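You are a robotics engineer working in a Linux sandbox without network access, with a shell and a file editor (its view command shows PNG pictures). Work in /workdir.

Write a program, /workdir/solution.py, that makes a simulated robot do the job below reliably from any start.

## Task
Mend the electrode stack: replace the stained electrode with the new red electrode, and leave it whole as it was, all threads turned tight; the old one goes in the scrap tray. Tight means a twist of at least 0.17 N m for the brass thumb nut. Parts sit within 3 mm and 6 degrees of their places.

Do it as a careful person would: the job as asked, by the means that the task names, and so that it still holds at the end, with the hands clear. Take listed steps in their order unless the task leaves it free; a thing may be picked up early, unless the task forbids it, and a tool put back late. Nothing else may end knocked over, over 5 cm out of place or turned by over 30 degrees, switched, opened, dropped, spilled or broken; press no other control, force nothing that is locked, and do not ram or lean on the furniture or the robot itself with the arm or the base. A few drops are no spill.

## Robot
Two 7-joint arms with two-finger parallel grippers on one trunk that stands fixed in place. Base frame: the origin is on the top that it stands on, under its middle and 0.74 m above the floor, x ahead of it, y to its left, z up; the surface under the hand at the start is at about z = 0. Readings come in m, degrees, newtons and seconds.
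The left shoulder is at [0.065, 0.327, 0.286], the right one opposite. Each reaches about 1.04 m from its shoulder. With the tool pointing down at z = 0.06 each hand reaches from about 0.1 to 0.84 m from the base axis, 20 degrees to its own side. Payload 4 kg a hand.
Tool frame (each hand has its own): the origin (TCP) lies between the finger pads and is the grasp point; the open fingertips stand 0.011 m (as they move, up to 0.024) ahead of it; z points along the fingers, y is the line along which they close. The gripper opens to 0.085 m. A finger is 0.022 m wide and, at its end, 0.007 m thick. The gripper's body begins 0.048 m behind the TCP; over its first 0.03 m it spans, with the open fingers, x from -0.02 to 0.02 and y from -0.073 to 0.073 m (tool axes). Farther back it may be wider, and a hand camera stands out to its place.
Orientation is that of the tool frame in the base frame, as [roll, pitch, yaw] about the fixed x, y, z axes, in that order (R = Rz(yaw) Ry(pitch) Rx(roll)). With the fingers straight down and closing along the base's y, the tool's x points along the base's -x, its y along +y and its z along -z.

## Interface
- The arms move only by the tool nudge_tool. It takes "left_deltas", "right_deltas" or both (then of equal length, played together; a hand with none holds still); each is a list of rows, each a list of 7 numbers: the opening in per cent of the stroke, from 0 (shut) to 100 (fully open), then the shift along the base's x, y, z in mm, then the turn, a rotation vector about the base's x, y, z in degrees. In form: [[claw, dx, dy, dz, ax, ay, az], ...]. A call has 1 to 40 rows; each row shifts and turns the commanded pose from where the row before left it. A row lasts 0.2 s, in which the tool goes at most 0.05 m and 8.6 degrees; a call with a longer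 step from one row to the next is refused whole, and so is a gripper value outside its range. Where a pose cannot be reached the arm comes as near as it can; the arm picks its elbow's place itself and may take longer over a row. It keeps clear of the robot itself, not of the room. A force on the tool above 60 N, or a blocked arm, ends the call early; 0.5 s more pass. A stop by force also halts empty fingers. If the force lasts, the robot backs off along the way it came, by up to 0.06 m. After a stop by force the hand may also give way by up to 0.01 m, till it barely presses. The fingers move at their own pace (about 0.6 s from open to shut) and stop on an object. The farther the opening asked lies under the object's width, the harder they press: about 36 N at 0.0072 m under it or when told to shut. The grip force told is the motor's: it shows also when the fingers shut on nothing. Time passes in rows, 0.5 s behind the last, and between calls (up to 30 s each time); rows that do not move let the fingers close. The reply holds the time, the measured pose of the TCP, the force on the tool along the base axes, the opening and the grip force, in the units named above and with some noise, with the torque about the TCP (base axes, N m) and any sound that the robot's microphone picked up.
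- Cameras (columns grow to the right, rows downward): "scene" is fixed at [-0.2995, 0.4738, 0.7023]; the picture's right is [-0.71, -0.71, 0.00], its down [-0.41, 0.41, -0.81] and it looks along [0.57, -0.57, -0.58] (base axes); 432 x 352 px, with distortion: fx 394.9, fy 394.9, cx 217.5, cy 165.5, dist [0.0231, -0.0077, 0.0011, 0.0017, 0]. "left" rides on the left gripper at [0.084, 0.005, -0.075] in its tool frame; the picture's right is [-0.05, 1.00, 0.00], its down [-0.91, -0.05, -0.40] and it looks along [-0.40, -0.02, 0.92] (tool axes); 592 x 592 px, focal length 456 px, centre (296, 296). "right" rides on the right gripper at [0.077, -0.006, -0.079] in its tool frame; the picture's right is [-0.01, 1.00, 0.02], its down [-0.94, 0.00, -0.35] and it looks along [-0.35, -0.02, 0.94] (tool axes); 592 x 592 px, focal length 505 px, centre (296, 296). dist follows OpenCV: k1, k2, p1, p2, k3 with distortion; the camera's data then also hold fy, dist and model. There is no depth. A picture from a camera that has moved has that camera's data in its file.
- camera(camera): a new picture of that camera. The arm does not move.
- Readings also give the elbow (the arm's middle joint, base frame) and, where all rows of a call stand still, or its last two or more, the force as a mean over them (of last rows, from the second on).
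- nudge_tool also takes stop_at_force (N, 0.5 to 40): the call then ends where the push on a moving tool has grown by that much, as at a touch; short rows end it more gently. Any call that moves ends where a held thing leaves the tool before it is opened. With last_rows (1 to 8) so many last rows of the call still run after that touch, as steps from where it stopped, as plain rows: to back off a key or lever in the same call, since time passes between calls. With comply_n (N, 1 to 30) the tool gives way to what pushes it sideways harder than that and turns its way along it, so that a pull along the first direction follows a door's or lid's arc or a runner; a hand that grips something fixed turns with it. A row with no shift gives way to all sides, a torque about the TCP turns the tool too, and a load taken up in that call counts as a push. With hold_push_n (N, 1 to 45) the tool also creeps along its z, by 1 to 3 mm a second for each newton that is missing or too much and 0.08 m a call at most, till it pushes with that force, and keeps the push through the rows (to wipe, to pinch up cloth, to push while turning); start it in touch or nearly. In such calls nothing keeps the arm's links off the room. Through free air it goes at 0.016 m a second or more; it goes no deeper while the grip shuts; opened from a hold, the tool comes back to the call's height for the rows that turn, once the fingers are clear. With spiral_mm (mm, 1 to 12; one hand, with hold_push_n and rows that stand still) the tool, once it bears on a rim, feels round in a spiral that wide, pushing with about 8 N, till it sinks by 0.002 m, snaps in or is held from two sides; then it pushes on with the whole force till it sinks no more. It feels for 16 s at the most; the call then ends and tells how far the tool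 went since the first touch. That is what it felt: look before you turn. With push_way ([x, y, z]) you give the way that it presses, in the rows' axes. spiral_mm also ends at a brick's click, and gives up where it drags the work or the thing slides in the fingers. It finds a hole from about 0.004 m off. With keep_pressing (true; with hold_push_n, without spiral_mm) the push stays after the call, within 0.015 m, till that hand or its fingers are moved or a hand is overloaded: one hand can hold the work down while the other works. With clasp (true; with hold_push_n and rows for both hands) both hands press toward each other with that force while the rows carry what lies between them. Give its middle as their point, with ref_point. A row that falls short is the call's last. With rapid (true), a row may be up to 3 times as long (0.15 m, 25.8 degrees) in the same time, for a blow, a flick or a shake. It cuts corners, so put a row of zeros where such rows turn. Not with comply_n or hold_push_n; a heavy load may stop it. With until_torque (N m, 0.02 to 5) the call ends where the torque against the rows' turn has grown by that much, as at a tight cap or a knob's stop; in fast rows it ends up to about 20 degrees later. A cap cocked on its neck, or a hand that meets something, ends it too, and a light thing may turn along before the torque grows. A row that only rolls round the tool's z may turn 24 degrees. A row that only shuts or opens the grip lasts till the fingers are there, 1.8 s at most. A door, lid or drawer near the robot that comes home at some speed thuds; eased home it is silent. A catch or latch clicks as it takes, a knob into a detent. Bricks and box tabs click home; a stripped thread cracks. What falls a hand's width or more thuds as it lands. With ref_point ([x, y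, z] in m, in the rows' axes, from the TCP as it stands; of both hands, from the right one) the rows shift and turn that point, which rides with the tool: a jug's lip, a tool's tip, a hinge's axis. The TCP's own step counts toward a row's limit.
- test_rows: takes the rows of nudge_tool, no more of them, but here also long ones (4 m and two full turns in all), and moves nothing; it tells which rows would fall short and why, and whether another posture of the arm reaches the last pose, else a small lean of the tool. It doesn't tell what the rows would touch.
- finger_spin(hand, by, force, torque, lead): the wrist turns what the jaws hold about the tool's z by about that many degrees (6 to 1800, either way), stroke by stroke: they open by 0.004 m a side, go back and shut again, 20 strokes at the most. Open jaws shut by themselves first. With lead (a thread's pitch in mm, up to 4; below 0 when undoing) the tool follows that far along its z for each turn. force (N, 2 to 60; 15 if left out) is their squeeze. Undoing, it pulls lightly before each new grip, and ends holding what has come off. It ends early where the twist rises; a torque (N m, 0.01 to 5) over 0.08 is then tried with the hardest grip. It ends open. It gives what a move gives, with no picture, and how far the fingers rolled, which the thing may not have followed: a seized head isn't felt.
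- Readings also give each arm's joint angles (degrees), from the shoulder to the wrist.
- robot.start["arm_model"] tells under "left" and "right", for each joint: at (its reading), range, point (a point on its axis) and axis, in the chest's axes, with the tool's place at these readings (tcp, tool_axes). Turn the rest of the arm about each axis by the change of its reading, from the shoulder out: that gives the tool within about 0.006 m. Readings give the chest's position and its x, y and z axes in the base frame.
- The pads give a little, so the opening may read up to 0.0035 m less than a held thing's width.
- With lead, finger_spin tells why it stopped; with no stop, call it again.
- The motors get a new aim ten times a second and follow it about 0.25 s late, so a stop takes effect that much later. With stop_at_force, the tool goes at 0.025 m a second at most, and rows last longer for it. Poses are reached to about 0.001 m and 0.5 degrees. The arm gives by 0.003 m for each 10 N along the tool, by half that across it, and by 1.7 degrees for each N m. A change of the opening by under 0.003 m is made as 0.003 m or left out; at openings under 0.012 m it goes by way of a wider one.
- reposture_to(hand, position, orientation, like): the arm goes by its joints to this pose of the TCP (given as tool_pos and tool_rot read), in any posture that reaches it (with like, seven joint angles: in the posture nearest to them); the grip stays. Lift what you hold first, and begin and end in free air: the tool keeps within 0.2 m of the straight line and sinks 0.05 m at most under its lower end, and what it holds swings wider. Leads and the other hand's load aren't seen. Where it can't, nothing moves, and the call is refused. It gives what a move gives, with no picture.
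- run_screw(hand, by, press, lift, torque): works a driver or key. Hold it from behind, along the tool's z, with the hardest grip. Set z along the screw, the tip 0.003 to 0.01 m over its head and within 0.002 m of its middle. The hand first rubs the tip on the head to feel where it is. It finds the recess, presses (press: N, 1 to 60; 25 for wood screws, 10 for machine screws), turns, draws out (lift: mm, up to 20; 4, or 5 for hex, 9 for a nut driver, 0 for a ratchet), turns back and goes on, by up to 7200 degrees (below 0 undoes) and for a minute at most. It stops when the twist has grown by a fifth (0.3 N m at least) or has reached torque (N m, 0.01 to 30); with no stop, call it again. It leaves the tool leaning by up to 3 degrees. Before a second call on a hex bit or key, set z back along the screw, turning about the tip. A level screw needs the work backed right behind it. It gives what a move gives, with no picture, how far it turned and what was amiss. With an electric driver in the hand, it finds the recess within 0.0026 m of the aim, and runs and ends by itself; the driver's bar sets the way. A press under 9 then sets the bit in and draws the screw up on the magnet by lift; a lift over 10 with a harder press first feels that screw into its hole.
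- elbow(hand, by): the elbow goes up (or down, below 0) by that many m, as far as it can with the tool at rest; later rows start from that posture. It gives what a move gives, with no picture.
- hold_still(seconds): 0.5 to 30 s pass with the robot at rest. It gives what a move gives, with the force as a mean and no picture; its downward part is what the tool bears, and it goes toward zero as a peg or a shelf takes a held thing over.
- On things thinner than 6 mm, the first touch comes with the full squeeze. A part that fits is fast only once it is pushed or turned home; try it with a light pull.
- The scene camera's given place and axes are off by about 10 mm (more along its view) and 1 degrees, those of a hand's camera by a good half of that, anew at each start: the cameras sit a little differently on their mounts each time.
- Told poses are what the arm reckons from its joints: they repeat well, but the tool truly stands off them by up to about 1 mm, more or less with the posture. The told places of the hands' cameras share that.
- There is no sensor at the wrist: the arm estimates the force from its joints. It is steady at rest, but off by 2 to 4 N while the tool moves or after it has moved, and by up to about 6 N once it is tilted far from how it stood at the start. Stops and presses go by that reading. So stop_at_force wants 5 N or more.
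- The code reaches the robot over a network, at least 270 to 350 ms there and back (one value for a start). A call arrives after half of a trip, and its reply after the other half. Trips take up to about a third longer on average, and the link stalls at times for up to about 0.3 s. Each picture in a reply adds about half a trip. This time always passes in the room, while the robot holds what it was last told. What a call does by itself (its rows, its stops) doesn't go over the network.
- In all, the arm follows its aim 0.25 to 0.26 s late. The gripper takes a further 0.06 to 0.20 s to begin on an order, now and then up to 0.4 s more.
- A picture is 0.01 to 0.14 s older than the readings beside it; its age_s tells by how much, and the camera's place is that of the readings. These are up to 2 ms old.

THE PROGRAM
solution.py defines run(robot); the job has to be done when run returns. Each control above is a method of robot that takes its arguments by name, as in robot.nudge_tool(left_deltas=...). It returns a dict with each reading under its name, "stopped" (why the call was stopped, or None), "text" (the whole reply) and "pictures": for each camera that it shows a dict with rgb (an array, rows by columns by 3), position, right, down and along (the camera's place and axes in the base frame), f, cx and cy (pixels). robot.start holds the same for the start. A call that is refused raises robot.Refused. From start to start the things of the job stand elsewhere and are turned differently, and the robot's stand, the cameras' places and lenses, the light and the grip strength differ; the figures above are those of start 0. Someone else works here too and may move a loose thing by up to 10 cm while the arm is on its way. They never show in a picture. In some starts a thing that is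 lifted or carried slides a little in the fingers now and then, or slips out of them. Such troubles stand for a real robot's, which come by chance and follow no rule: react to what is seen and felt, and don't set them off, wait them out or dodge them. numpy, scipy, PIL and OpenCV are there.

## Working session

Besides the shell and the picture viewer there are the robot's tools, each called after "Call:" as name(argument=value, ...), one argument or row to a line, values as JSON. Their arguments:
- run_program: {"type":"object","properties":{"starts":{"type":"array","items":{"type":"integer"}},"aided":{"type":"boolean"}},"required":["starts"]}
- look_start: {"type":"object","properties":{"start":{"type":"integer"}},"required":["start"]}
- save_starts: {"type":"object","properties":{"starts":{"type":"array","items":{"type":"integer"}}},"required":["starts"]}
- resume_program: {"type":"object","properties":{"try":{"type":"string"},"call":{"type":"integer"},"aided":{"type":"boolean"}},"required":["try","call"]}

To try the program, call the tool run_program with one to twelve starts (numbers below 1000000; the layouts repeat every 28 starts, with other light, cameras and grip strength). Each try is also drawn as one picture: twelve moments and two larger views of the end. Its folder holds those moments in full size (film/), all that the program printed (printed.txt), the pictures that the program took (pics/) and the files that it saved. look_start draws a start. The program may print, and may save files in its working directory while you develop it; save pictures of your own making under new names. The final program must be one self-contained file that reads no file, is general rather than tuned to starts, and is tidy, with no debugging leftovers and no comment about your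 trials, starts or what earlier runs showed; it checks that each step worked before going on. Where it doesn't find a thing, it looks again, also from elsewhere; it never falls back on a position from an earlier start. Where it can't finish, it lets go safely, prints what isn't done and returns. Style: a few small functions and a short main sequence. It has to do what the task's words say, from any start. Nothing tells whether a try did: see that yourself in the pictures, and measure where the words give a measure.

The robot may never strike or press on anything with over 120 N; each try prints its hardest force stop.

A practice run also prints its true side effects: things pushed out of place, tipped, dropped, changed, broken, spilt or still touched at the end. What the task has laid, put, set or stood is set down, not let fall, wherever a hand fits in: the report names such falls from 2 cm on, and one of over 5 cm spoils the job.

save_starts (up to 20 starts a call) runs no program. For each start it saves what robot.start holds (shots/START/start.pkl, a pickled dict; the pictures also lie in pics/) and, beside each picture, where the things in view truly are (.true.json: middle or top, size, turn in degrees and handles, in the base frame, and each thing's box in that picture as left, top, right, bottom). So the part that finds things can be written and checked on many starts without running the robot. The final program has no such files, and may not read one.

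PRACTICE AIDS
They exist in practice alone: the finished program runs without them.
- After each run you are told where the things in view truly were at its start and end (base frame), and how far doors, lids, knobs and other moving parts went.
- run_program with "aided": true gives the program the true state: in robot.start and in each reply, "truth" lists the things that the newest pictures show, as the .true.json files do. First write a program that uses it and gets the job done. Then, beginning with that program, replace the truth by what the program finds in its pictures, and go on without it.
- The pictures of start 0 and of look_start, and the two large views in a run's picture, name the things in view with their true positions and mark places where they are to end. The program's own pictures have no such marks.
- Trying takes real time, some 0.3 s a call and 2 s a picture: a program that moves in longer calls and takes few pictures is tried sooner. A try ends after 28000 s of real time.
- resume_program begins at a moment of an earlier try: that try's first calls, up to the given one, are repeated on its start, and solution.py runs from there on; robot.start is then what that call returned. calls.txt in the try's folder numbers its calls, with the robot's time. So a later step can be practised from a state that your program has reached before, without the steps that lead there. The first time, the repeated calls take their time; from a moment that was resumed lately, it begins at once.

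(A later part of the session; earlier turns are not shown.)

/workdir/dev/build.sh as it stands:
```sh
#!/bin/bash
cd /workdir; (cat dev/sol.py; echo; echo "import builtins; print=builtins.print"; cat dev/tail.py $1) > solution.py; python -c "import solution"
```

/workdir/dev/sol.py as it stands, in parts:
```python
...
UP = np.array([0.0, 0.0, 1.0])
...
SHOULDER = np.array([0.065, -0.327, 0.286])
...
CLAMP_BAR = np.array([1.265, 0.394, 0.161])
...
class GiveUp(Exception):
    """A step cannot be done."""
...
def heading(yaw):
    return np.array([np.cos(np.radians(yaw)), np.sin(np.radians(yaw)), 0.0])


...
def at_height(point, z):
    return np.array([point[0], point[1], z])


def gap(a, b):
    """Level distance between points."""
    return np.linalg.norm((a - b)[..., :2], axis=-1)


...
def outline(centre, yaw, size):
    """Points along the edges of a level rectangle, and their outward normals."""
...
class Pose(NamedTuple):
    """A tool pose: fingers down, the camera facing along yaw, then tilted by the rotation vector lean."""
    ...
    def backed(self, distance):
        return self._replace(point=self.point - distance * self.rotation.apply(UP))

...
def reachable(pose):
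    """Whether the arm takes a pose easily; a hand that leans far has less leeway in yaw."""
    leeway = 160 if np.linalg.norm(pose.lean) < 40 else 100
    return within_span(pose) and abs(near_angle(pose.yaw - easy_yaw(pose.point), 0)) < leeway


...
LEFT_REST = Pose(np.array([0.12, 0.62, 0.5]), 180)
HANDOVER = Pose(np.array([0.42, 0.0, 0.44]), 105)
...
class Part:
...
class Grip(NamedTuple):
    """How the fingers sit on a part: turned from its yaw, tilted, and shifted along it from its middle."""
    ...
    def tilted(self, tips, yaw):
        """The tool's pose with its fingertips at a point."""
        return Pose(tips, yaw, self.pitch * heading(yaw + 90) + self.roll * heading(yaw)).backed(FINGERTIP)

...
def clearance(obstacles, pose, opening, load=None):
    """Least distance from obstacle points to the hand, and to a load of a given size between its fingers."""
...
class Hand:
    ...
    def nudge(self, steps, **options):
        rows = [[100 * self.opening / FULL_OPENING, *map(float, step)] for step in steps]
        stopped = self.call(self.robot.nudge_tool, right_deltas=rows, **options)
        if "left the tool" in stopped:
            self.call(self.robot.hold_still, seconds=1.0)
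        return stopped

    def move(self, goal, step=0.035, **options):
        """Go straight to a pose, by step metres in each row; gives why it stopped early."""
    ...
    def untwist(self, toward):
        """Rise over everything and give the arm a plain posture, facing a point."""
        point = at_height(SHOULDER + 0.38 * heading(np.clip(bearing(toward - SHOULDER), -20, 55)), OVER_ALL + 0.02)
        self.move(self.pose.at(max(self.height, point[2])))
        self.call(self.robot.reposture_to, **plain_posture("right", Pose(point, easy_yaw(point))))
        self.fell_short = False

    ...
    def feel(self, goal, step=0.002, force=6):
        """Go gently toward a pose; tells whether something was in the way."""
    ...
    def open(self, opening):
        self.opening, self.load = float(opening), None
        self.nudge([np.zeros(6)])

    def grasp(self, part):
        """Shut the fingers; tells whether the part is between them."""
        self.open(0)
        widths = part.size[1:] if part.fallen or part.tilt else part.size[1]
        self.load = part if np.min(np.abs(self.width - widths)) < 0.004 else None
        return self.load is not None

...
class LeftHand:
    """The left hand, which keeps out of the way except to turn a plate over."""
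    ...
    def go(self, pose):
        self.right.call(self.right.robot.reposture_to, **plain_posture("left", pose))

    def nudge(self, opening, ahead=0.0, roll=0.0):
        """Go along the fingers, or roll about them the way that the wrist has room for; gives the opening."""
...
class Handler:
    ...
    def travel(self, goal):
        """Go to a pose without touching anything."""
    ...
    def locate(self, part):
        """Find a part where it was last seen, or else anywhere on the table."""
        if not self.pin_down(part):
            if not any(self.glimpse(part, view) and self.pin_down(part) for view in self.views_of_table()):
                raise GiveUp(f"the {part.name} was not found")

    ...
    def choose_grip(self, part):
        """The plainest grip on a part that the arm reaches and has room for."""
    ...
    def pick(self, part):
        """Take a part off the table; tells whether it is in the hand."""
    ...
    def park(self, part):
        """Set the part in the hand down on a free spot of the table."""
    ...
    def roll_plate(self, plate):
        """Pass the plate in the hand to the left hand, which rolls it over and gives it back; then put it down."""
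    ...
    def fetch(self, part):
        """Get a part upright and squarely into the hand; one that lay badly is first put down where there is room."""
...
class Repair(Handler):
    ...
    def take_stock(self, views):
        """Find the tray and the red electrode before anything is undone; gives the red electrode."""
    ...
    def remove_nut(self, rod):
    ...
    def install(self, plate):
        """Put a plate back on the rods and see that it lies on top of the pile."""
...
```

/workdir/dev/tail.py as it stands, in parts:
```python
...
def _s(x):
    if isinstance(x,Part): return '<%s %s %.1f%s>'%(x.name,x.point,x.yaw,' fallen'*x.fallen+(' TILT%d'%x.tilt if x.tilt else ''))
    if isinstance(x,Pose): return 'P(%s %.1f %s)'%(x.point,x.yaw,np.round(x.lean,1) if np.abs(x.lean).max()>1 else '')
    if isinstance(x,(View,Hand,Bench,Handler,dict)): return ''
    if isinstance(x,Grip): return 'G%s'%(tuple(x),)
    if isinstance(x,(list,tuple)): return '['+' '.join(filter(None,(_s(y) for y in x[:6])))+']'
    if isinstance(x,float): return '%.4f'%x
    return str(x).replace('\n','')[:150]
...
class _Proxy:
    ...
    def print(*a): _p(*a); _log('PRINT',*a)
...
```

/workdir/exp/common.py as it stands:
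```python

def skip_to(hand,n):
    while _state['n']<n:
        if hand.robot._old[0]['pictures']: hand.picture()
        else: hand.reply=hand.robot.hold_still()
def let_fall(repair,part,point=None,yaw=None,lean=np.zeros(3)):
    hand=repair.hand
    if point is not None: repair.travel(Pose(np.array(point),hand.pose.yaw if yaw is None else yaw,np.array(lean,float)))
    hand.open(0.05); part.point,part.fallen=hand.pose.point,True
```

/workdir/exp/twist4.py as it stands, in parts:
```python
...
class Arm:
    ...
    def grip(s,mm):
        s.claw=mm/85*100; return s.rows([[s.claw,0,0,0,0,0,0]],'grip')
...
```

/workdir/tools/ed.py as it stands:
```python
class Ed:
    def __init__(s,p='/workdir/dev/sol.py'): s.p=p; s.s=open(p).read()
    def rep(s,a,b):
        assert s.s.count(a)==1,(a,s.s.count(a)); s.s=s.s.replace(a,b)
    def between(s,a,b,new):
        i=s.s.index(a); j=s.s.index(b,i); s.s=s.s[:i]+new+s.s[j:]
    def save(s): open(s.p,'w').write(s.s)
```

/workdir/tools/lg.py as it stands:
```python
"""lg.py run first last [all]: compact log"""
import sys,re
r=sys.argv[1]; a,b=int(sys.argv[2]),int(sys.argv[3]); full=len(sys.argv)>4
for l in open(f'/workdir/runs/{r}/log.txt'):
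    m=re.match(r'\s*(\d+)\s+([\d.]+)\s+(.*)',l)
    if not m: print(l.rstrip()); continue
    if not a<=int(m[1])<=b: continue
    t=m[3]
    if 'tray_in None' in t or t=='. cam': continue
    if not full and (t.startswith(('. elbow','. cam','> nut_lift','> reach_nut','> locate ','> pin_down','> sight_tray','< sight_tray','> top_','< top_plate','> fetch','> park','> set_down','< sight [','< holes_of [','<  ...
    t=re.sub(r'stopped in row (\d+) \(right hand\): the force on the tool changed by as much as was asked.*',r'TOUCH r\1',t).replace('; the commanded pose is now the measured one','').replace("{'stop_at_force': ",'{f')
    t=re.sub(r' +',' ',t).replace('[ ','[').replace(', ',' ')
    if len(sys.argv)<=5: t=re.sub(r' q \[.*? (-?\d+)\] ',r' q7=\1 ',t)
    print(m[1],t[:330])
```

```bash
cd /workdir && python tools/lg.py 037_start53 120 150 all q | cut -c1-330; grep -E "LEFT" runs/037_start53/log.txt | sed 's/.*LEFT//' | head -40; grep -E "choose_grip|roll_plate|pin_down|TRUE|set_down" runs/037_start53/log.txt | awk '$1>150' | cut -c1-200
```

```text
120 < still_there True
121 . nudge 1 [0.293 0.179 0.0241] [-180.0 0.0 -172.1] F [0.6 -2.1 2.6] w 0.0284 q [43 60 -43 80 45 57 91] e0.50
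122 . nudge 3 [0.2941 0.1792 0.0681] [-180.0 0.0 -172.7] F [-0.2 -1.7 -0.7] w 0.0284 q [43 56 -45 79 42 62 93] e0.52
122 < pick True
122 > roll_plate <red electrode [0.2934 0.1793 0.0124] 7.7 TILT180>
122 > untwist [1.065 -0.327 0.286]
123 . nudge 10 [0.2932 0.1793 0.3898] [-180.0 0.0 -172.6] F [0.0 -1.0 -0.4] w 0.0284 q [51 43 -50 37 34 109 108] e0.60
124 . repos 0 [0.445 -0.3275 0.3901] [179.8 0.2 0.1] F [0.1 0.5 -0.9] w 0.0284 q [-2 10 -2 80 1 90 -1] e0.70
125 . repos 0 [0.4452 -0.3273 0.39 ] [179.8 0.2 0.2] F [-0.1 0.6 -1.0] w 0.0284 q [-2 10 -2 80 1 90 -1] e0.70 LEFT [0.3864 0.1233 0.4402] [-141.3 -89.8 -113.9] [1.0 -0.7 2.1] 0.0853 [-68 21 -58 132 -82 73 143] [0.108 0.4698 0.6799]
126 . nudge 1 [0.4453 -0.327 0.3702] [179.8 0.2 0.2] F [-0.4 -0.5 -0.3] w 0.0284 q [-2 10 -2 84 1 86 -1] e0.70
127 . nudge 10 [0.4201 -0.0004 0.3698] [-180.0 0.0 -75.1] F [1.0 -1.0 -1.3] w 0.0284 q [57 25 25 64 -10 93 -109] e0.67
128 . nudge 3 [0.42 0.0008 0.4586] [-180.0 0.0 -75.0] F [0.6 -1.2 -0.7] w 0.0284 q [53 28 25 43 -12 111 -110] e0.66
129 . nudge 0 [0.4201 0.0008 0.4586] [-180.0 0.0 -75.0] F [0.5 -1.1 -0.6] w 0.0284 q [53 28 25 43 -12 111 -110] e0.66 LEFT [0.4076 0.0465 0.4395] [47.0 -89.9 58.1] [-1.1 0.2 0.5] 0.0853 [-52 24 -61 132 -98 61 150] [0.154 0.4629 0.674]
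130 . nudge 0 [0.4194 0.0007 0.4587] [179.9 0.0 -74.9] F [-1.8 -1.9 -0.4] w 0.0284 q [53 28 25 43 -12 111 -110] e0.66 LEFT [0.4079 0.0466 0.4394] [41.3 -90.0 64.0] [1.1 0.7 1.8] 0.0284 [-52 23 -61 132 -98 61 150] [0.1541 0.4621 0.6738]
131 . nudge 1 [0.42 0.0002 0.4586] [-179.8 -0.4 -74.9] F [-0.3 0.0 -0.4] w 0.0489 q [54 28 25 43 -12 111 -110] e0.66
132 . nudge 4 [0.4198 0.0001 0.4888] [-179.7 -0.1 -75.3] F [-0.9 -0.4 -1.4] w 0.0489 q [42 30 0 32 0 118 -118] e0.65 right hand out of reach approached as far as the arm can: row 2 (row 2: joint 6 at its end (1 is at the shoulder); short by 0.01 m and 0.0 degrees)
133 . nudge 0 [0.4198 0.0001 0.4888] [-179.7 -0.1 -75.3] F [-0.9 -0.4 -1.5] w 0.0489 q [42 30 0 32 0 118 -118] e0.65 LEFT [0.4079 0.0462 0.4402] [-176.7 90.0 108.7] [1.0 0.0 1.3] 0.0284 [-58 31 -74 132 -98 50 -28] [0.1641 0.515 0.6491]
134 . nudge 7 {f6} [0.4194 -0.0002 0.4588] [-179.9 0.2 -74.9] F [0.0 -0.4 0.9] w 0.0484 q [42 27 0 43 0 110 -117] e0.66
135 . nudge 1 [0.4193 -0.0002 0.4587] [-179.9 0.2 -74.9] F [-0.4 -0.6 1.2] w 0.0284 q [42 27 0 43 0 110 -117] e0.66
136 . nudge 0 [0.4195 -0.0002 0.4585] [-179.9 0.2 -74.9] F [0.1 -0.5 0.9] w 0.0284 q [42 27 0 43 0 110 -117] e0.66 LEFT [0.4079 0.046 0.4401] [-46.3 90.0 -120.9] [0.9 -0.5 0.7] 0.0853 [-58 31 -74 132 -98 50 -28] [0.1641 0.5151 0.6502]
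137 . nudge 0 [0.4195 -0.0002 0.4585] [-179.9 0.2 -74.9] F [0.0 -0.6 0.9] w 0.0284 q [42 27 0 43 0 110 -117] e0.66 LEFT [0.3861 0.1235 0.4398] [-36.4 90.0 -110.9] [2.1 -1.2 0.9] 0.0853 [-76 31 -75 133 -80 59 -38] [0.0992 0.537 0.65]
137 > untwist [1.065 -0.327 0.286]
138 . nudge 1 [0.4195 -0.0002 0.4585] [-179.9 0.2 -74.9] F [0.0 -0.6 0.8] w 0.0284 q [42 27 0 43 0 110 -117] e0.66
139 . repos 0 [0.4452 -0.3268 0.3896] [179.9 0.3 -0.1] F [1.5 -0.3 1.1] w 0.0284 q [0 10 -1 80 0 90 -1] e0.70
140 . repos 0 [0.4453 -0.3267 0.3895] [179.9 0.3 -0.1] F [1.5 -0.3 1.1] w 0.0284 q [0 10 -1 80 0 90 -1] e0.70 LEFT [0.1196 0.6197 0.5004] [180.0 -0.1 -0.1] [2.0 0.2 -1.2] 0.0853 [-87 0 -8 71 0 109 79] [0.0549 0.33 0.707]
140 > park <red electrode [0.42 -0. 0.4584] 7.7 fallen TILT180>
140 < free_spot [[0.404 -0.012 0.0119] -78.2957]
140 > set_down <red electrode [0.42 -0. 0.4584] 7.7 fallen TILT180> [0.404 -0.012 0.0119] -78.2957
141 . nudge 1 [0.4452 -0.3267 0.3704] [180.0 0.1 -0.1] F [1.3 -1.2 1.4] w 0.0284 q [0 10 -1 84 0 86 -1] e0.70
142 . nudge 13 [0.4029 -0.0118 0.3699] [179.9 0.1 101.6] F [0.0 -1.6 -0.3] w 0.0284 q [26 24 -28 68 11 91 50] e0.67
143 . nudge 9 [0.4039 -0.0121 0.0634] [-180.0 0.0 102.0] F [0.0 -1.6 0.7] w 0.0284 q [29 41 -21 100 21 42 41] e0.60
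144 . nudge 27 {f6} [0.4045 -0.0122 0.0217] [180.0 0.3 101.8] F [-0.1 -1.8 0.6] w 0.0284 q [31 46 -19 101 23 37 39] e0.58 TOUCH r25
145 . nudge 11 {f6} [0.4049 -0.0123 0.0219] [180.0 0.2 101.8] F [0.0 -1.9 -0.1] w 0.0284 q [30 46 -19 101 23 37 39] e0.58 TOUCH r5
146 . nudge 1 [0.4046 -0.0124 0.0217] [180.0 -0.5 101.8] F [0.4 -1.9 -0.7] w 0.0407 q [30 46 -19 102 23 36 40] e0.58
147 . nudge 3 [0.4036 -0.0119 0.063 ] [179.9 0.1 101.3] F [0.5 -0.9 -1.8] w 0.0407 q [29 41 -21 100 21 42 40] e0.60
147 < set_down True
147 > locate <red electrode [0.404 -0.012 0.0119] -78.3 TILT180>
147 > pin_down <red electrode [0.404 -0.012 0.0119] -78.3 TILT180>
148 . nudge 5 [0.4034 -0.0122 0.2203] [179.9 0.1 101.3] F [0.8 -0.8 -0.5] w 0.0407 q [25 28 -27 89 14 66 46] e0.66
149 . nudge 2 [0.4473 0.0272 0.2198] [-179.9 0.2 101.8] F [-0.3 -0.9 -0.8] w 0.0407 q [28 36 -26 76 16 72 47] e0.63
150 . cam TRUE red electrode [0.405 -0.013 0.005] y102.0 t180 z[-0.003 0.013];
150 < holes_of [[0.3974 0.0218 0.0119] [0.4128 -0.0483 0.0119]]
 [0.4681, 0.2761, 0.4503] [-179.9, 0.2, -179.9] [0.0, 0.0, -0.8] 0.0853 [-32  28 -75  62  28 108 148] [0.2171, 0.4391, 0.6612]
 [0.1197, 0.6199, 0.5002] [179.9, 0.0, 0.2] [0.5, -0.8, 0.8] 0.0853 [-80   0  -2  71   0 109  78] [0.055, 0.3309, 0.707]
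 [0.3864, 0.1233, 0.4402] [-141.3, -89.8, -113.9] [1.0, -0.7, 2.1] 0.0853 [-68  21 -58 132 -82  73 143] [0.108, 0.4698, 0.6799]
 [0.4076, 0.0465, 0.4395] [47.0, -89.9, 58.1] [-1.1, 0.2, 0.5] 0.0853 [-52  24 -61 132 -98  61 150] [0.154, 0.4629, 0.674]
 [0.4079, 0.0466, 0.4394] [41.3, -90.0, 64.0] [1.1, 0.7, 1.8] 0.0284 [-52  23 -61 132 -98  61 150] [0.1541, 0.4621, 0.6738]
 [0.4079, 0.0462, 0.4402] [-176.7, 90.0, 108.7] [1.0, 0.0, 1.3] 0.0284 [-58  31 -74 132 -98  50 -28] [0.1641, 0.515, 0.6491]
 [0.4079, 0.046, 0.4401] [-46.3, 90.0, -120.9] [0.9, -0.5, 0.7] 0.0853 [-58  31 -74 132 -98  50 -28] [0.1641, 0.5151, 0.6502]
 [0.3861, 0.1235, 0.4398] [-36.4, 90.0, -110.9] [2.1, -1.2, 0.9] 0.0853 [-76  31 -75 133 -80  59 -38] [0.0992, 0.537, 0.65]
 [0.1196, 0.6197, 0.5004] [180.0, -0.1, -0.1] [2.0, 0.2, -1.2] 0.0853 [-87   0  -8  71   0 109  79] [0.0549, 0.33, 0.707]
 [0.3869, 0.1236, 0.4405] [160.8, -90.0, -55.8] [-0.2, 1.6, 0.4] 0.0853 [-68  21 -59 132 -82  73 143] [0.108, 0.4711, 0.6801]
 [0.4071, 0.0453, 0.4396] [170.2, -90.0, -65.2] [-0.5, 0.0, -0.4] 0.0853 [-52  23 -61 132 -98  61 149] [0.154, 0.4619, 0.674]
 [0.4078, 0.0461, 0.4401] [-177.7, -89.8, -77.1] [1.9, -1.2, -0.5] 0.0284 [-52  23 -61 132 -98  61 149] [0.1508, 0.461, 0.675]
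 [0.4077, 0.0466, 0.4397] [-107.7, 89.6, 177.4] [-1.0, 0.2, 2.1] 0.0284 [-58  31 -73 132 -97  51 -29] [0.164, 0.513, 0.651]
 [0.4074, 0.0464, 0.4407] [-173.6, 89.8, 111.4] [-0.2, -0.9, 1.6] 0.0853 [-58  30 -74 131 -97  51 -29] [0.1619, 0.5109, 0.6519]
 [0.3865, 0.1239, 0.4396] [-172.8, 89.8, 112.3] [0.0, -2.9, 3.6] 0.0853 [-76  31 -75 132 -80  59 -39] [0.1, 0.538, 0.6502]
 [0.12, 0.62, 0.5001] [180.0, -0.1, 0.2] [1.1, -2.0, 2.0] 0.0853 [-87   0  -8  71   0 109  78] [0.0549, 0.33, 0.7069]
 [0.3868, 0.1236, 0.4397] [168.8, -89.8, -63.9] [2.4, 0.4, 1.1] 0.0853 [-68  21 -59 132 -82  73 143] [0.108, 0.4699, 0.6801]
 [0.4072, 0.0456, 0.4395] [178.0, -89.8, -73.0] [1.9, 1.3, 1.0] 0.0853 [-52  23 -62 132 -97  61 149] [0.152, 0.4619, 0.6752]
 [0.4082, 0.0463, 0.4395] [-169.6, -89.8, -85.1] [2.6, 1.1, 2.6] 0.0284 [-52  23 -62 132 -98  61 149] [0.1521, 0.4612, 0.6751]
 [0.4071, 0.0463, 0.4398] [90.0, 0.3, 15.5] [-0.4, 0.2, 1.4] 0.0284 [-55  26 -67 132 -98  56  61] [0.156, 0.4841, 0.665]
 [0.4135, 0.0488, 0.439] [90.2, 0.0, 17.9] [0.4, -1.7, 1.9] 0.0853 [ -55   25  -67  133 -101   56   62] [0.15, 0.4781, 0.6692]
 [0.3829, 0.1231, 0.4396] [90.2, 0.0, 15.6] [2.8, -3.1, 1.5] 0.0853 [-74  25 -68 133 -82  67  53] [0.0989, 0.4959, 0.67]
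 [0.12, 0.6202, 0.5] [179.9, -0.1, 0.1] [0.0, -1.9, -1.3] 0.0853 [-85   0  -7  71   0 109  79] [0.055, 0.3308, 0.7071]
 [0.3872, 0.1235, 0.4399] [-43.9, -90.0, 148.9] [0.1, -0.7, 1.1] 0.0853 [-68  22 -59 132 -82  73 143] [0.109, 0.4721, 0.6791]
 [0.4077, 0.0456, 0.4404] [149.8, -90.0, -44.9] [0.5, 0.3, 1.4] 0.0853 [-52  23 -62 132 -97  61 149] [0.153, 0.4618, 0.674]
 [0.4081, 0.0461, 0.4402] [162.2, -89.9, -57.1] [2.4, 0.9, 0.5] 0.0153 [-52  23 -62 132 -98  61 149] [0.1522, 0.4621, 0.675]
 [0.408, 0.0467, 0.4399] [90.1, -0.1, 15.1] [-0.6, -1.2, 1.4] 0.0153 [-55  26 -67 132 -98  57  60] [0.157, 0.483, 0.6661]
 [0.4077, 0.046, 0.4401] [90.1, -0.3, 15.1] [0.9, -1.5, 0.9] 0.0853 [-55  26 -67 132 -98  57  60] [0.157, 0.483, 0.6661]
 [0.3868, 0.1239, 0.4403] [90.2, -0.3, 15.2] [0.6, -2.8, 1.7] 0.0853 [-72  25 -67 132 -82  67  53] [0.103, 0.498, 0.6692]
 [0.1192, 0.62, 0.5004] [-179.9, -0.4, -0.2] [2.0, -1.2, -1.0] 0.0853 [-85   0  -6  71   0 109  79] [0.055, 0.33, 0.7069]
 [0.3869, 0.1237, 0.4405] [-155.7, -89.8, -99.3] [1.0, 0.1, 0.2] 0.0853 [-68  21 -58 132 -82  73 143] [0.1081, 0.4689, 0.6799]
 [0.4076, 0.0459, 0.4398] [-164.2, -89.8, -90.9] [-0.3, 0.4, 1.9] 0.0853 [-52  23 -61 132 -97  61 149] [0.1531, 0.4611, 0.6751]
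 [0.4079, 0.0464, 0.4396] [107.6, -90.0, -2.6] [2.3, 0.3, 2.4] 0.0284 [-52  23 -61 132 -98  61 149] [0.1531, 0.4611, 0.6751]
 [0.4077, 0.0462, 0.44] [121.1, 89.7, 46.1] [0.0, -1.1, 1.4] 0.0284 [-58  30 -73 131 -97  51 -29] [0.1629, 0.5109, 0.6521]
 [0.4075, 0.0464, 0.4397] [25.5, 90.0, -49.7] [0.7, -1.6, -0.8] 0.0853 [-57  31 -73 132 -97  51 -28] [0.1661, 0.5118, 0.65]
 [0.3871, 0.1238, 0.4398] [-163.4, 90.0, 121.6] [-0.3, -1.6, 1.4] 0.0853 [-75  31 -74 132 -80  60 -38] [0.104, 0.5371, 0.65]
 [0.12, 0.6199, 0.5] [-179.9, -0.1, 0.1] [0.3, -1.1, 1.0] 0.0853 [-82   0  -4  71   0 109  79] [0.0541, 0.3301, 0.707]
152  663.5  < pin_down True <red electrode [ 0.405  -0.0128  0.0121] -77.7 TILT180>
152  663.5    > pin_down <red electrode [ 0.405  -0.0128  0.0121] -77.7 TILT180>
156  667.8    < pin_down True <red electrode [ 0.405  -0.0128  0.0122] -77.6 TILT180>
156  667.8   < choose_grip G(0, 0, 0, 0, 0.016)
164  680.5  > roll_plate <red electrode [ 0.405  -0.0128  0.0122] -77.6 TILT180>
182  735.6    > set_down <red electrode [ 0.42   -0.      0.4584] -77.6 fallen TILT180> [ 0.404  -0.012   0.0119] -78.2957
189  753.1    < set_down True
189  753.1    > pin_down <red electrode [ 0.404  -0.012   0.0119] -78.3 TILT180>
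192  756.4     . cam TRUE red electrode [0.405, -0.013, 0.005] y102.0 t0 z[-0.003, 0.013];
194  758.6    < pin_down True <red electrode [ 0.4047 -0.0127  0.0132] -78.0>
194  758.6   < choose_grip G(0, 0, 0, 0, 0.016)
203  773.1 > roll_plate <red electrode [ 0.4047 -0.0127  0.0132] -78.0 TILT90>
221  825.2   > set_down <red electrode [ 0.42   -0.      0.4584] -78.0 fallen TILT90> [ 0.404  -0.012   0.0119] -78.2957
228  841.9   < set_down True
228  841.9  > pin_down <red electrode [ 0.404  -0.012   0.0119] -78.3 TILT90>
231  845.2   . cam TRUE red electrode [0.405, -0.012, 0.012] y102.0 t90 z[-0.003, 0.026];
245  871.9  < pin_down True <red electrode [ 0.4041 -0.0119  0.0181] 100.0 fallen TILT90>
245  871.9    > pin_down <red electrode [ 0.4041 -0.0119  0.0181] 100.0 fallen TILT90>
261  906.9    < pin_down True <red electrode [ 0.4041 -0.012   0.0177] 100.0 fallen TILT90>
261  906.9   < choose_grip G(180, 0, 0, 0, 0.016)
267  923.6  > roll_plate <red electrode [ 0.4041 -0.012   0.0177] 100.0 fallen TILT90>
285  975.2    > set_down <red electrode [ 0.42   -0.      0.4584] 100.0 fallen TILT90> [ 0.404  -0.012   0.0119] -78.2957
292  993.5    < set_down True
292  993.5    > pin_down <red electrode [ 0.404  -0.012   0.0119] -78.3 TILT90>
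295  997.4     . cam TRUE red electrode [0.405, -0.014, 0.005] y102.0 t180 z[-0.003, 0.013];
297 1000.2    < pin_down True <red electrode [ 0.4047 -0.0136  0.0113] -77.8 TILT180>
297 1000.2   < choose_grip G(0, 0, 0, 0, 0.016)
305 1015.1  > roll_plate <red electrode [ 0.4047 -0.0136  0.0113] -77.8 TILT180>
323 1070.5    > set_down <red electrode [ 0.42   -0.      0.4584] -77.8 fallen TILT180> [ 0.404  -0.012   0.0119] -78.2957
330 1088.2    < set_down True
330 1088.2    > pin_down <red electrode [ 0.404  -0.012   0.0119] -78.3 TILT180>
333 1091.3     . cam TRUE red electrode [0.405, -0.011, 0.005] y102.0 t0 z[-0.003, 0.013];
335 1093.5    < pin_down True <red electrode [ 0.4043 -0.0109  0.0131] -77.7>
335 1093.5   < choose_grip G(0, 0, 0, 0, 0.016)
344 1107.7  > set_down <red electrode [ 0.4043 -0.0109  0.0131] -77.7> [ 0.404  -0.012   0.0119] -78.2957
349 1119.3  < set_down True
```

View /workdir/runs/037_start53/film.png

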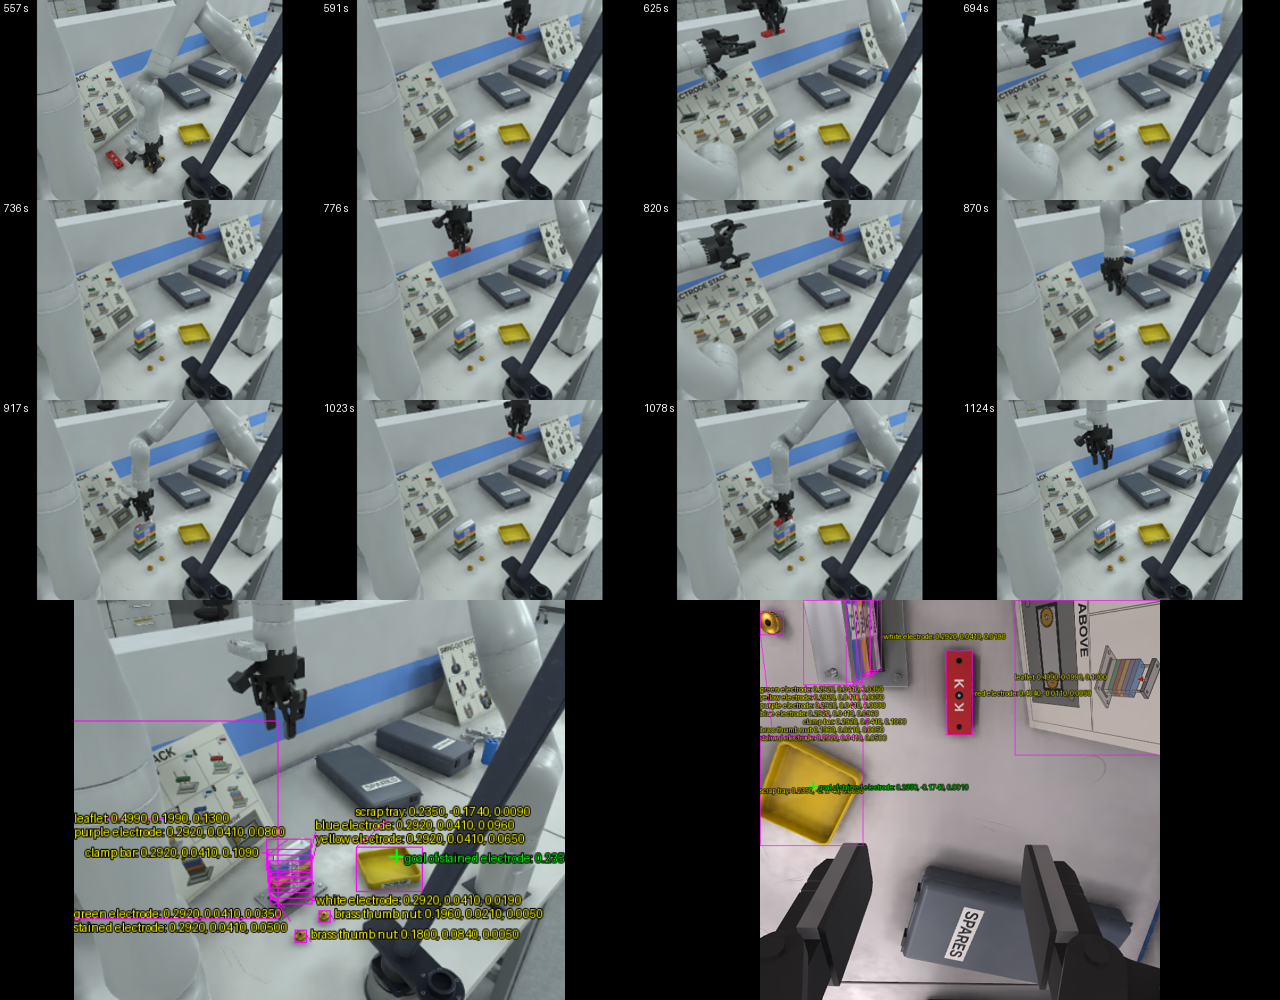

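```bash
cd /workdir && cat > /tmp/e2.py <<'EOF'
import sys; sys.path.insert(0,'/workdir/tools')
from ed import Ed
e=Ed()
e.rep('np.array([0.42, 0.0, 0.44]), 105','np.array([0.42, 0.0, 0.42]), 105')
e.between('    def roll_plate','    def fetch','''    def roll_plate(self, plate):
        """Pass the plate in the hand to the left hand, which rolls it over and gives it back; then put it down."""
        hand, left, opening = self.hand, LeftHand(self.hand), plate.size[1] + 0.016
        offer = Grip().pose(plate, HANDOVER.point + plate.size[2] / 2 * UP, HANDOVER.yaw)
        take = Grip(pitch=89.9).tilted(HANDOVER.point, HANDOVER.yaw).backed(plate.size[0] / 2 - 0.02)
        hand.untwist()
        left.go(take.backed(0.08))
        try:
            self.travel(offer)
            left.nudge(opening, ahead=0.08)
            if abs(left.nudge(0) - hand.width) < 0.004:
                plate.point, plate.fallen = offer.point, True
                hand.open(opening)
                hand.move(offer.backed(0.04), 0.02)
                left.nudge(0, roll=plate.tilt)
                hand.feel(offer, 0.005)
                hand.grasp(plate)
        finally:
            left.nudge(opening)
            left.nudge(opening, ahead=-0.08)
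            hand.untwist()
            left.go(LEFT_REST)
        self.grip = Grip()
        if hand.load:
            self.park(plate)

''')
e.rep('def untwist(self, toward):','def untwist(self, toward=SHOULDER + heading(0)):')
e.save()
EOF
python /tmp/e2.py
cat > exp/tip1.py <<'EOF'
REPLAY=('032_start53',109)
def mend(repair,views,to_do):
    red=repair.take_stock(views)
    nuts=[repair.remove_nut(rod) for rod in repair.bench.rods]
    hand=repair.hand; nut=nuts[1]
    repair.pick(nut)
    for k in range(4):
        repair.grip=Grip(pitch=62); repair.park(nut); hand.untwist(nut.point)
        yaw=nut.yaw
        repair.locate(nut); print(_state['n'],_s(nut))
        if nut.tilt==180: break
        pose=Pose(at_height(nut.point,repair.bench.table+0.028),yaw)
        hand.open(nut.size[1]+0.016); repair.travel(pose.backed(0.045))
        hand.feel(pose,0.004); print('grasp',hand.grasp(nut),hand.width); hand.move(pose.backed(0.045),0.015)
    repair.fetch(nut); print(_state['n'],_s(nut))
    repair.park(nut)
EOF
dev/build.sh "exp/common.py exp/tip1.py"
```

```text
(no output)
```

Call:
resume_program(
  try="runs/032_start53",
  call=109,
  aided=true,
)

```text
start 53: the program ran to its end; ended at 971 s after 183 calls; force stops 0; side effects: none; picture: runs/038_start53/film.png
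truly, at the start (base frame, m): white electrode middle [0.292, 0.041, 0.019], turned -79.0 degrees; green electrode middle [0.292, 0.041, 0.035], turned -79.0 degrees; red electrode middle [0.293, 0.179, 0.005], turned -173.0 degrees; yellow electrode middle [0.292, 0.041, 0.065], turned -79.0 degrees; purple electrode middle [0.292, 0.041, 0.08], turned -79.0 degrees; blue electrode middle [0.292, 0.041, 0.095], turned -79.0 degrees; clamp bar middle [0.292, 0.041, 0.109], turned -79.0 degrees; brass thumb nut middle [0.285, 0.076, 0.121], turned -79.0 degrees; brass thumb nut middle [0.299, 0.006, 0.122], turned 105.0 degrees; stained electrode middle [0.292, 0.041, 0.05], turned -79.0 degrees; scrap tray inside top [0.235, -0.174, 0.001], turned -109.0 degrees; leaflet middle [0.499, 0.199, 0.13], turned -66.0 degrees; scrap tray middle [0.235, -0.174, 0.009], turned -109.0 degrees; spares case middle [0.559, -0.356, 0.022], turned -95.0 degrees; service case middle [0.311, 0.559, 0.034], turned -83.0 degrees
truly, at the end (base frame, m): white electrode middle [0.292, 0.041, 0.019], turned -79.0 degrees; green electrode middle [0.292, 0.041, 0.035], turned -79.0 degrees; red electrode middle [0.293, 0.179, 0.005], turned -173.0 degrees; yellow electrode middle [0.292, 0.041, 0.065], turned -79.0 degrees; purple electrode middle [0.292, 0.041, 0.08], turned -79.0 degrees; blue electrode middle [0.292, 0.041, 0.096], turned -79.0 degrees; clamp bar middle [0.292, 0.041, 0.109], turned -79.0 degrees; brass thumb nut middle [0.196, 0.021, 0.005], turned -100.0 degrees; brass thumb nut middle [0.18, 0.084, 0.005], turned -158.0 degrees; stained electrode middle [0.292, 0.041, 0.05], turned -79.0 degrees; scrap tray inside top [0.235, -0.174, 0.001], turned -109.0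 degrees; leaflet middle [0.499, 0.199, 0.13], turned -66.0 degrees; scrap tray middle [0.235, -0.174, 0.009], turned -109.0 degrees
138 <thumb nut [0.1448 0.176  0.0121] 250.0>
grasp True 0.0209
164 <thumb nut [0.1478 0.1683 0.0099] 110.0 fallen TILT45>
grasp True 0.0209
190 <thumb nut [0.1473 0.1646 0.0111] 100.0 fallen TILT90>
grasp True 0.0209
210 <thumb nut [0.149  0.1561 0.0083] 160.0 fallen TILT180>
284 <thumb nut [0.1637 0.1343 0.013 ] 120.0>
calls 292 sim 971.1 cpu 7
```

```bash
cd /workdir && grep -E "choose_grip|tip_nut|< pin_down|TRUE|free_spot|reach|heard" runs/038_start53/log.txt | awk '$1>110' | cut -c1-200; python tools/lg.py 038_start53 222 240 all q | cut -c1-200
```

```text
112  564.0    . cam TRUE brass thumb nut [0.18, 0.084, 0.005] y-93.0 t0 z[-0.003, 0.012];
114  566.1   < pin_down True <thumb nut [0.18   0.0839 0.0114] 215.0>
114  566.1  < choose_grip G(60, 0, 0, 0, 0.016)
123  580.2  < free_spot [[0.148  0.164  0.0111] -78.2957]
136  612.2   . cam TRUE brass thumb nut [0.145, 0.177, 0.005] y-93.0 t0 z[-0.003, 0.012]; service case [0.311, 0.559, 0.034] y-83.0 t0 z[-0.003, 0.071];
138  616.1  < pin_down True <thumb nut [0.1448 0.176  0.0121] 250.0>
145  632.4  < free_spot [[0.148  0.164  0.0111] -78.2957]
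158  665.3   . cam TRUE brass thumb nut [0.149, 0.168, 0.007] y-103.0 t44 z[-0.008, 0.022];
164  678.2  < pin_down True <thumb nut [0.1478 0.1683 0.0099] 110.0 fallen TILT45>
170  692.5  < free_spot [[0.148  0.164  0.0111] -78.2957]
182  721.3   . cam TRUE brass thumb nut [0.148, 0.165, 0.008] y-169.0 t90 z[-0.005, 0.022];
190  743.0  < pin_down True <thumb nut [0.1473 0.1646 0.0111] 100.0 fallen TILT90>
196  759.3  < free_spot [[0.148  0.164  0.0111] -78.2957]
210  794.2  < pin_down True <thumb nut [0.149  0.1561 0.0083] 160.0 fallen TILT180>
214  802.7    < pin_down True <thumb nut [0.1489 0.156  0.0075] 215.0 fallen TILT180>
214  802.7   < choose_grip G(30, -24, 0, 0, 0.016)
220  816.0  > tip_nut <thumb nut [0.1489 0.156  0.0075] 215.0 fallen TILT180>
220  816.0    < free_spot [[0.164  0.132  0.0111] -78.2957]
234  851.1     . cam TRUE brass thumb nut [0.162, 0.127, 0.008] y-168.0 t90 z[-0.005, 0.022];
253  886.4    < pin_down True <thumb nut [0.1616 0.1272 0.0107] 280.0 fallen TILT90>
253  886.4   < choose_grip G(0, -12, -14, 0, 0.016)
259  904.2  > tip_nut <thumb nut [0.1616 0.1272 0.0107] 280.0 fallen TILT90>
259  904.2    < free_spot [[0.164  0.132  0.0111] -78.2957]
272  937.1     . cam TRUE brass thumb nut [0.164, 0.134, 0.005] y-169.0 t0 z[-0.003, 0.012];
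274  939.1    < pin_down True <thumb nut [0.1637 0.1343 0.013 ] 120.0>
274  939.1   < choose_grip G(150, 0, 0, 0, 0.016)
284  953.9  < free_spot [[0.18   0.084  0.0111] -78.2957]
222 . nudge 15 [0.1681 0.1135 0.186 ] [-179.9 -55.4 101.2] F [2.4 -3.1 2.2] w 0.0216 q [4 50 -72 140 -13 -24 67] e0.56
223 . nudge 4 [0.1668 0.113 0.0653] [-179.7 -54.7 101.4] F [2.4 -3.7 2.1] w 0.0216 q [12 73 -57 142 -1 -42 77] e0.41
224 . nudge 26 {f6} [0.1672 0.1142 0.0228] [-179.9 -54.9 101.7] F [3.0 -4.5 4.2] w 0.0216 q [13 81 -52 140 5 -45 79] e0.36 TOUCH r24
225 . nudge 9 {f6} [0.1679 0.1128 0.0223] [180.0 -55.2 101.8] F [2.8 -4.1 4.8] w 0.0216 q [12 81 -52 140 5 -45 79] e0.35 TOUCH r4
226 . nudge 9 {f6} [0.1677 0.1133 0.0224] [179.7 -55.1 102.1] F [2.8 -3.9 4.4] w 0.0216 q [12 81 -52 140 5 -45 79] e0.36 TOUCH r5
227 . nudge 1 [0.1674 0.1135 0.0225] [-179.7 -54.8 101.6] F [3.3 -3.9 3.5] w 0.0336 q [12 80 -52 139 5 -44 79] e0.36
228 . nudge 3 [0.1681 0.113 0.066 ] [179.6 -55.0 102.2] F [2.3 -3.8 1.0] w 0.0336 q [12 73 -56 142 1 -42 75] e0.42
228 < set_down True
228 > untwist [0.164 0.132 0.0111]
229 . nudge 10 [0.1671 0.1135 0.3901] [179.6 -55.0 102.2] F [2.6 -4.3 1.5] w 0.0336 q [-34 23 -106 119 -23 22 56] e0.68
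230 . repos 0 [0.2825 -0.0156 0.39 ] [-179.8 -0.1 54.9] F [-0.4 -0.1 -0.5] w 0.0336 q [52 10 -4 80 0 90 0] e0.70
230 > pick <thumb nut [0.164 0.132 0.0111] -78.3 TILT180>
230 > locate <thumb nut [0.164 0.132 0.0111] -78.3 TILT180>
230 > pin_down <thumb nut [0.164 0.132 0.0111] -78.3 TILT180>
231 . nudge 1 [0.2826 -0.0162 0.3699] [-179.9 0.0 54.9] F [0.2 0.1 1.3] w 0.0336 q [51 10 -4 84 0 86 0] e0.70
232 . nudge 6 [0.2083 0.1714 0.37 ] [179.8 0.2 101.7] F [-0.4 -0.6 -0.2] w 0.0336 q [67 31 -13 54 7 96 24] e0.65
233 . nudge 5 [0.2054 0.1709 0.2202] [-179.8 0.0 101.7] F [0.4 -1.0 1.1] w 0.0336 q [66 34 -14 77 8 70 22] e0.64
234 . cam TRUE brass thumb nut [0.162 0.127 0.008] y-168.0 t90 z[-0.005 0.022];
234 < holes_of None
235 . nudge 3 [0.1089 0.1506 0.2205] [179.7 -0.3 101.9] F [0.5 -0.9 -0.7] w 0.0336 q [74 29 -15 86 8 66 11] e0.66
236 < holes_of None
237 . nudge 12 [0.2033 0.0888 0.2195] [-179.9 0.0 11.2] F [0.1 0.5 -0.1] w 0.0336 q [76 23 8 95 -3 63 -57] e0.67
238 < holes_of None
239 . nudge 3 [0.1817 0.1873 0.2201] [-179.9 -0.1 11.8] F [0.2 -1.2 0.2] w 0.0336 q [80 34 6 76 -4 70 -62] e0.63
240 < holes_of None
```

```bash
cd /workdir
cat > /tmp/e3.py <<'EOF'
import sys; sys.path.insert(0,'/workdir/tools')
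from ed import Ed
e=Ed()
e.rep('''        if best is None:
            raise GiveUp(f"there is no room to take hold of the {part.name}")
        return best
''','''        return best

    def drag_clear(self, part):
        """Press the shut fingertips on a part that is hemmed in, and draw it toward the open."""
        hand, obstacles = self.hand, self.bench.obstacles(part)
        poses = [Grip(pitch=pitch).tilted(part.point, part.yaw + turn)
                 for pitch, turn in itertools.product((0, 15, -15, 30, -30), range(0, 360, 90))]
        pose = next((pose for pose in poses if reachable(pose) and clearance(obstacles, pose, 0) > 0), None)
        if pose is None:
            raise GiveUp(f"there is no room to take hold of the {part.name}")
        edge, _ = outline(part.point, part.yaw, part.size)
        walls = obstacles[obstacles[:, 2] > part.point[2] - 0.8 * part.size[2], None]
        way = max((heading(angle) for angle in range(0, 360, 15)), key=lambda way: gap(walls, edge + 0.03 * way).min())
        hand.open(0)
        self.travel(pose.backed(0.04))
        if hand.feel(pose.backed(-0.01)):
            hand.nudge([[*3 * way, 0, 0, 0]] * 10, hold_push_n=8, push_way=[0, 0, -1])
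        hand.move(hand.pose.backed(0.04), 0.015)
        part.point, part.fallen = part.point + 0.03 * way, True
''')
e.rep('''"""The plainest grip on a part that the arm reaches and has room for."""''','''"""The plainest grip on a part that the arm reaches and has room for, or None."""''')
e.rep('''        self.grip = self.choose_grip(part)
        pose = self.grip.pose(part, part.point, part.yaw)
        hand.open(part.size[1] + self.grip.slack)
''','''        grip = self.choose_grip(part)
        if grip is None:
            self.drag_clear(part)
            return False
        self.grip, pose = grip, grip.pose(part, part.point, part.yaw)
        hand.open(part.size[1] + grip.slack)
''')
e.rep('''                    hand.open(part.size[1] + self.grip.slack)''','''                    hand.open(part.size[1] + grip.slack)''')
e.save()
EOF
python /tmp/e3.py
cat > exp/drag1.py <<'EOF'
REPLAY=('034_start53',195)
def mend(repair,views,to_do):
    red=repair.take_stock(views)
    nuts=[repair.remove_nut(rod) for rod in repair.bench.rods]
    hand=repair.hand; b=repair.bench
    skip_to(hand,195); hand.opening=.045
    bar=Part("clamp bar","grey",CLAMP_BAR*b.unit,np.array([0.4067,0.1243,0.0085]),-62.1,fallen=True)
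    b.pile_top-=bar.size[2]; b.parts+=[bar]
    repair.install(bar)
EOF
dev/build.sh "exp/common.py exp/drag1.py"
```

```text
(no output)
```

Call:
resume_program(
  try="runs/034_start53",
  call=195,
  aided=true,
)

```text
start 53: the program ran to its end; ended at 716 s after 7 calls; force stops 0; side effects: ion li was dropped, not set down; picture: runs/039_start53/film.png
truly, at the start (base frame, m): white electrode middle [0.292, 0.041, 0.019], turned -79.0 degrees; green electrode middle [0.292, 0.041, 0.035], turned -79.0 degrees; red electrode middle [0.293, 0.179, 0.005], turned -173.0 degrees; yellow electrode middle [0.292, 0.041, 0.065], turned -79.0 degrees; purple electrode middle [0.292, 0.041, 0.08], turned -79.0 degrees; blue electrode middle [0.292, 0.041, 0.095], turned -79.0 degrees; clamp bar middle [0.292, 0.041, 0.109], turned -79.0 degrees; brass thumb nut middle [0.285, 0.076, 0.121], turned -79.0 degrees; brass thumb nut middle [0.299, 0.006, 0.122], turned 105.0 degrees; stained electrode middle [0.292, 0.041, 0.05], turned -79.0 degrees; scrap tray inside top [0.235, -0.174, 0.001], turned -109.0 degrees; leaflet middle [0.499, 0.199, 0.13], turned -66.0 degrees; scrap tray middle [0.235, -0.174, 0.009], turned -109.0 degrees; spares case middle [0.559, -0.356, 0.022], turned -95.0 degrees; service case middle [0.311, 0.559, 0.034], turned -83.0 degrees
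truly, at the end (base frame, m): white electrode middle [0.292, 0.041, 0.019], turned -79.0 degrees; green electrode middle [0.292, 0.041, 0.035], turned -79.0 degrees; red electrode middle [0.293, 0.179, 0.005], turned -173.0 degrees; yellow electrode middle [0.292, 0.041, 0.065], turned -79.0 degrees; purple electrode middle [0.292, 0.041, 0.08], turned -79.0 degrees; blue electrode middle [0.292, 0.041, 0.095], turned -79.0 degrees; clamp bar middle [0.408, 0.124, 0.003], turned -62.0 degrees; brass thumb nut middle [0.196, 0.021, 0.005], turned -100.0 degrees; brass thumb nut middle [0.18, 0.084, 0.005], turned -93.0 degrees; stained electrode middle [0.292, 0.041, 0.05], turned -79.0 degrees; scrap tray inside top [0.235, -0.174, 0.001], turned -109.0 degrees; leaflet middle [0.499, 0.199, 0.13], turned -66.0 degrees
Stopped: there is no room to take hold of the clamp bar. Not done: stained electrode to the scrap tray; stack rebuilt with the red electrode; both nuts tight.
calls 202 sim 715.8 cpu 3
```

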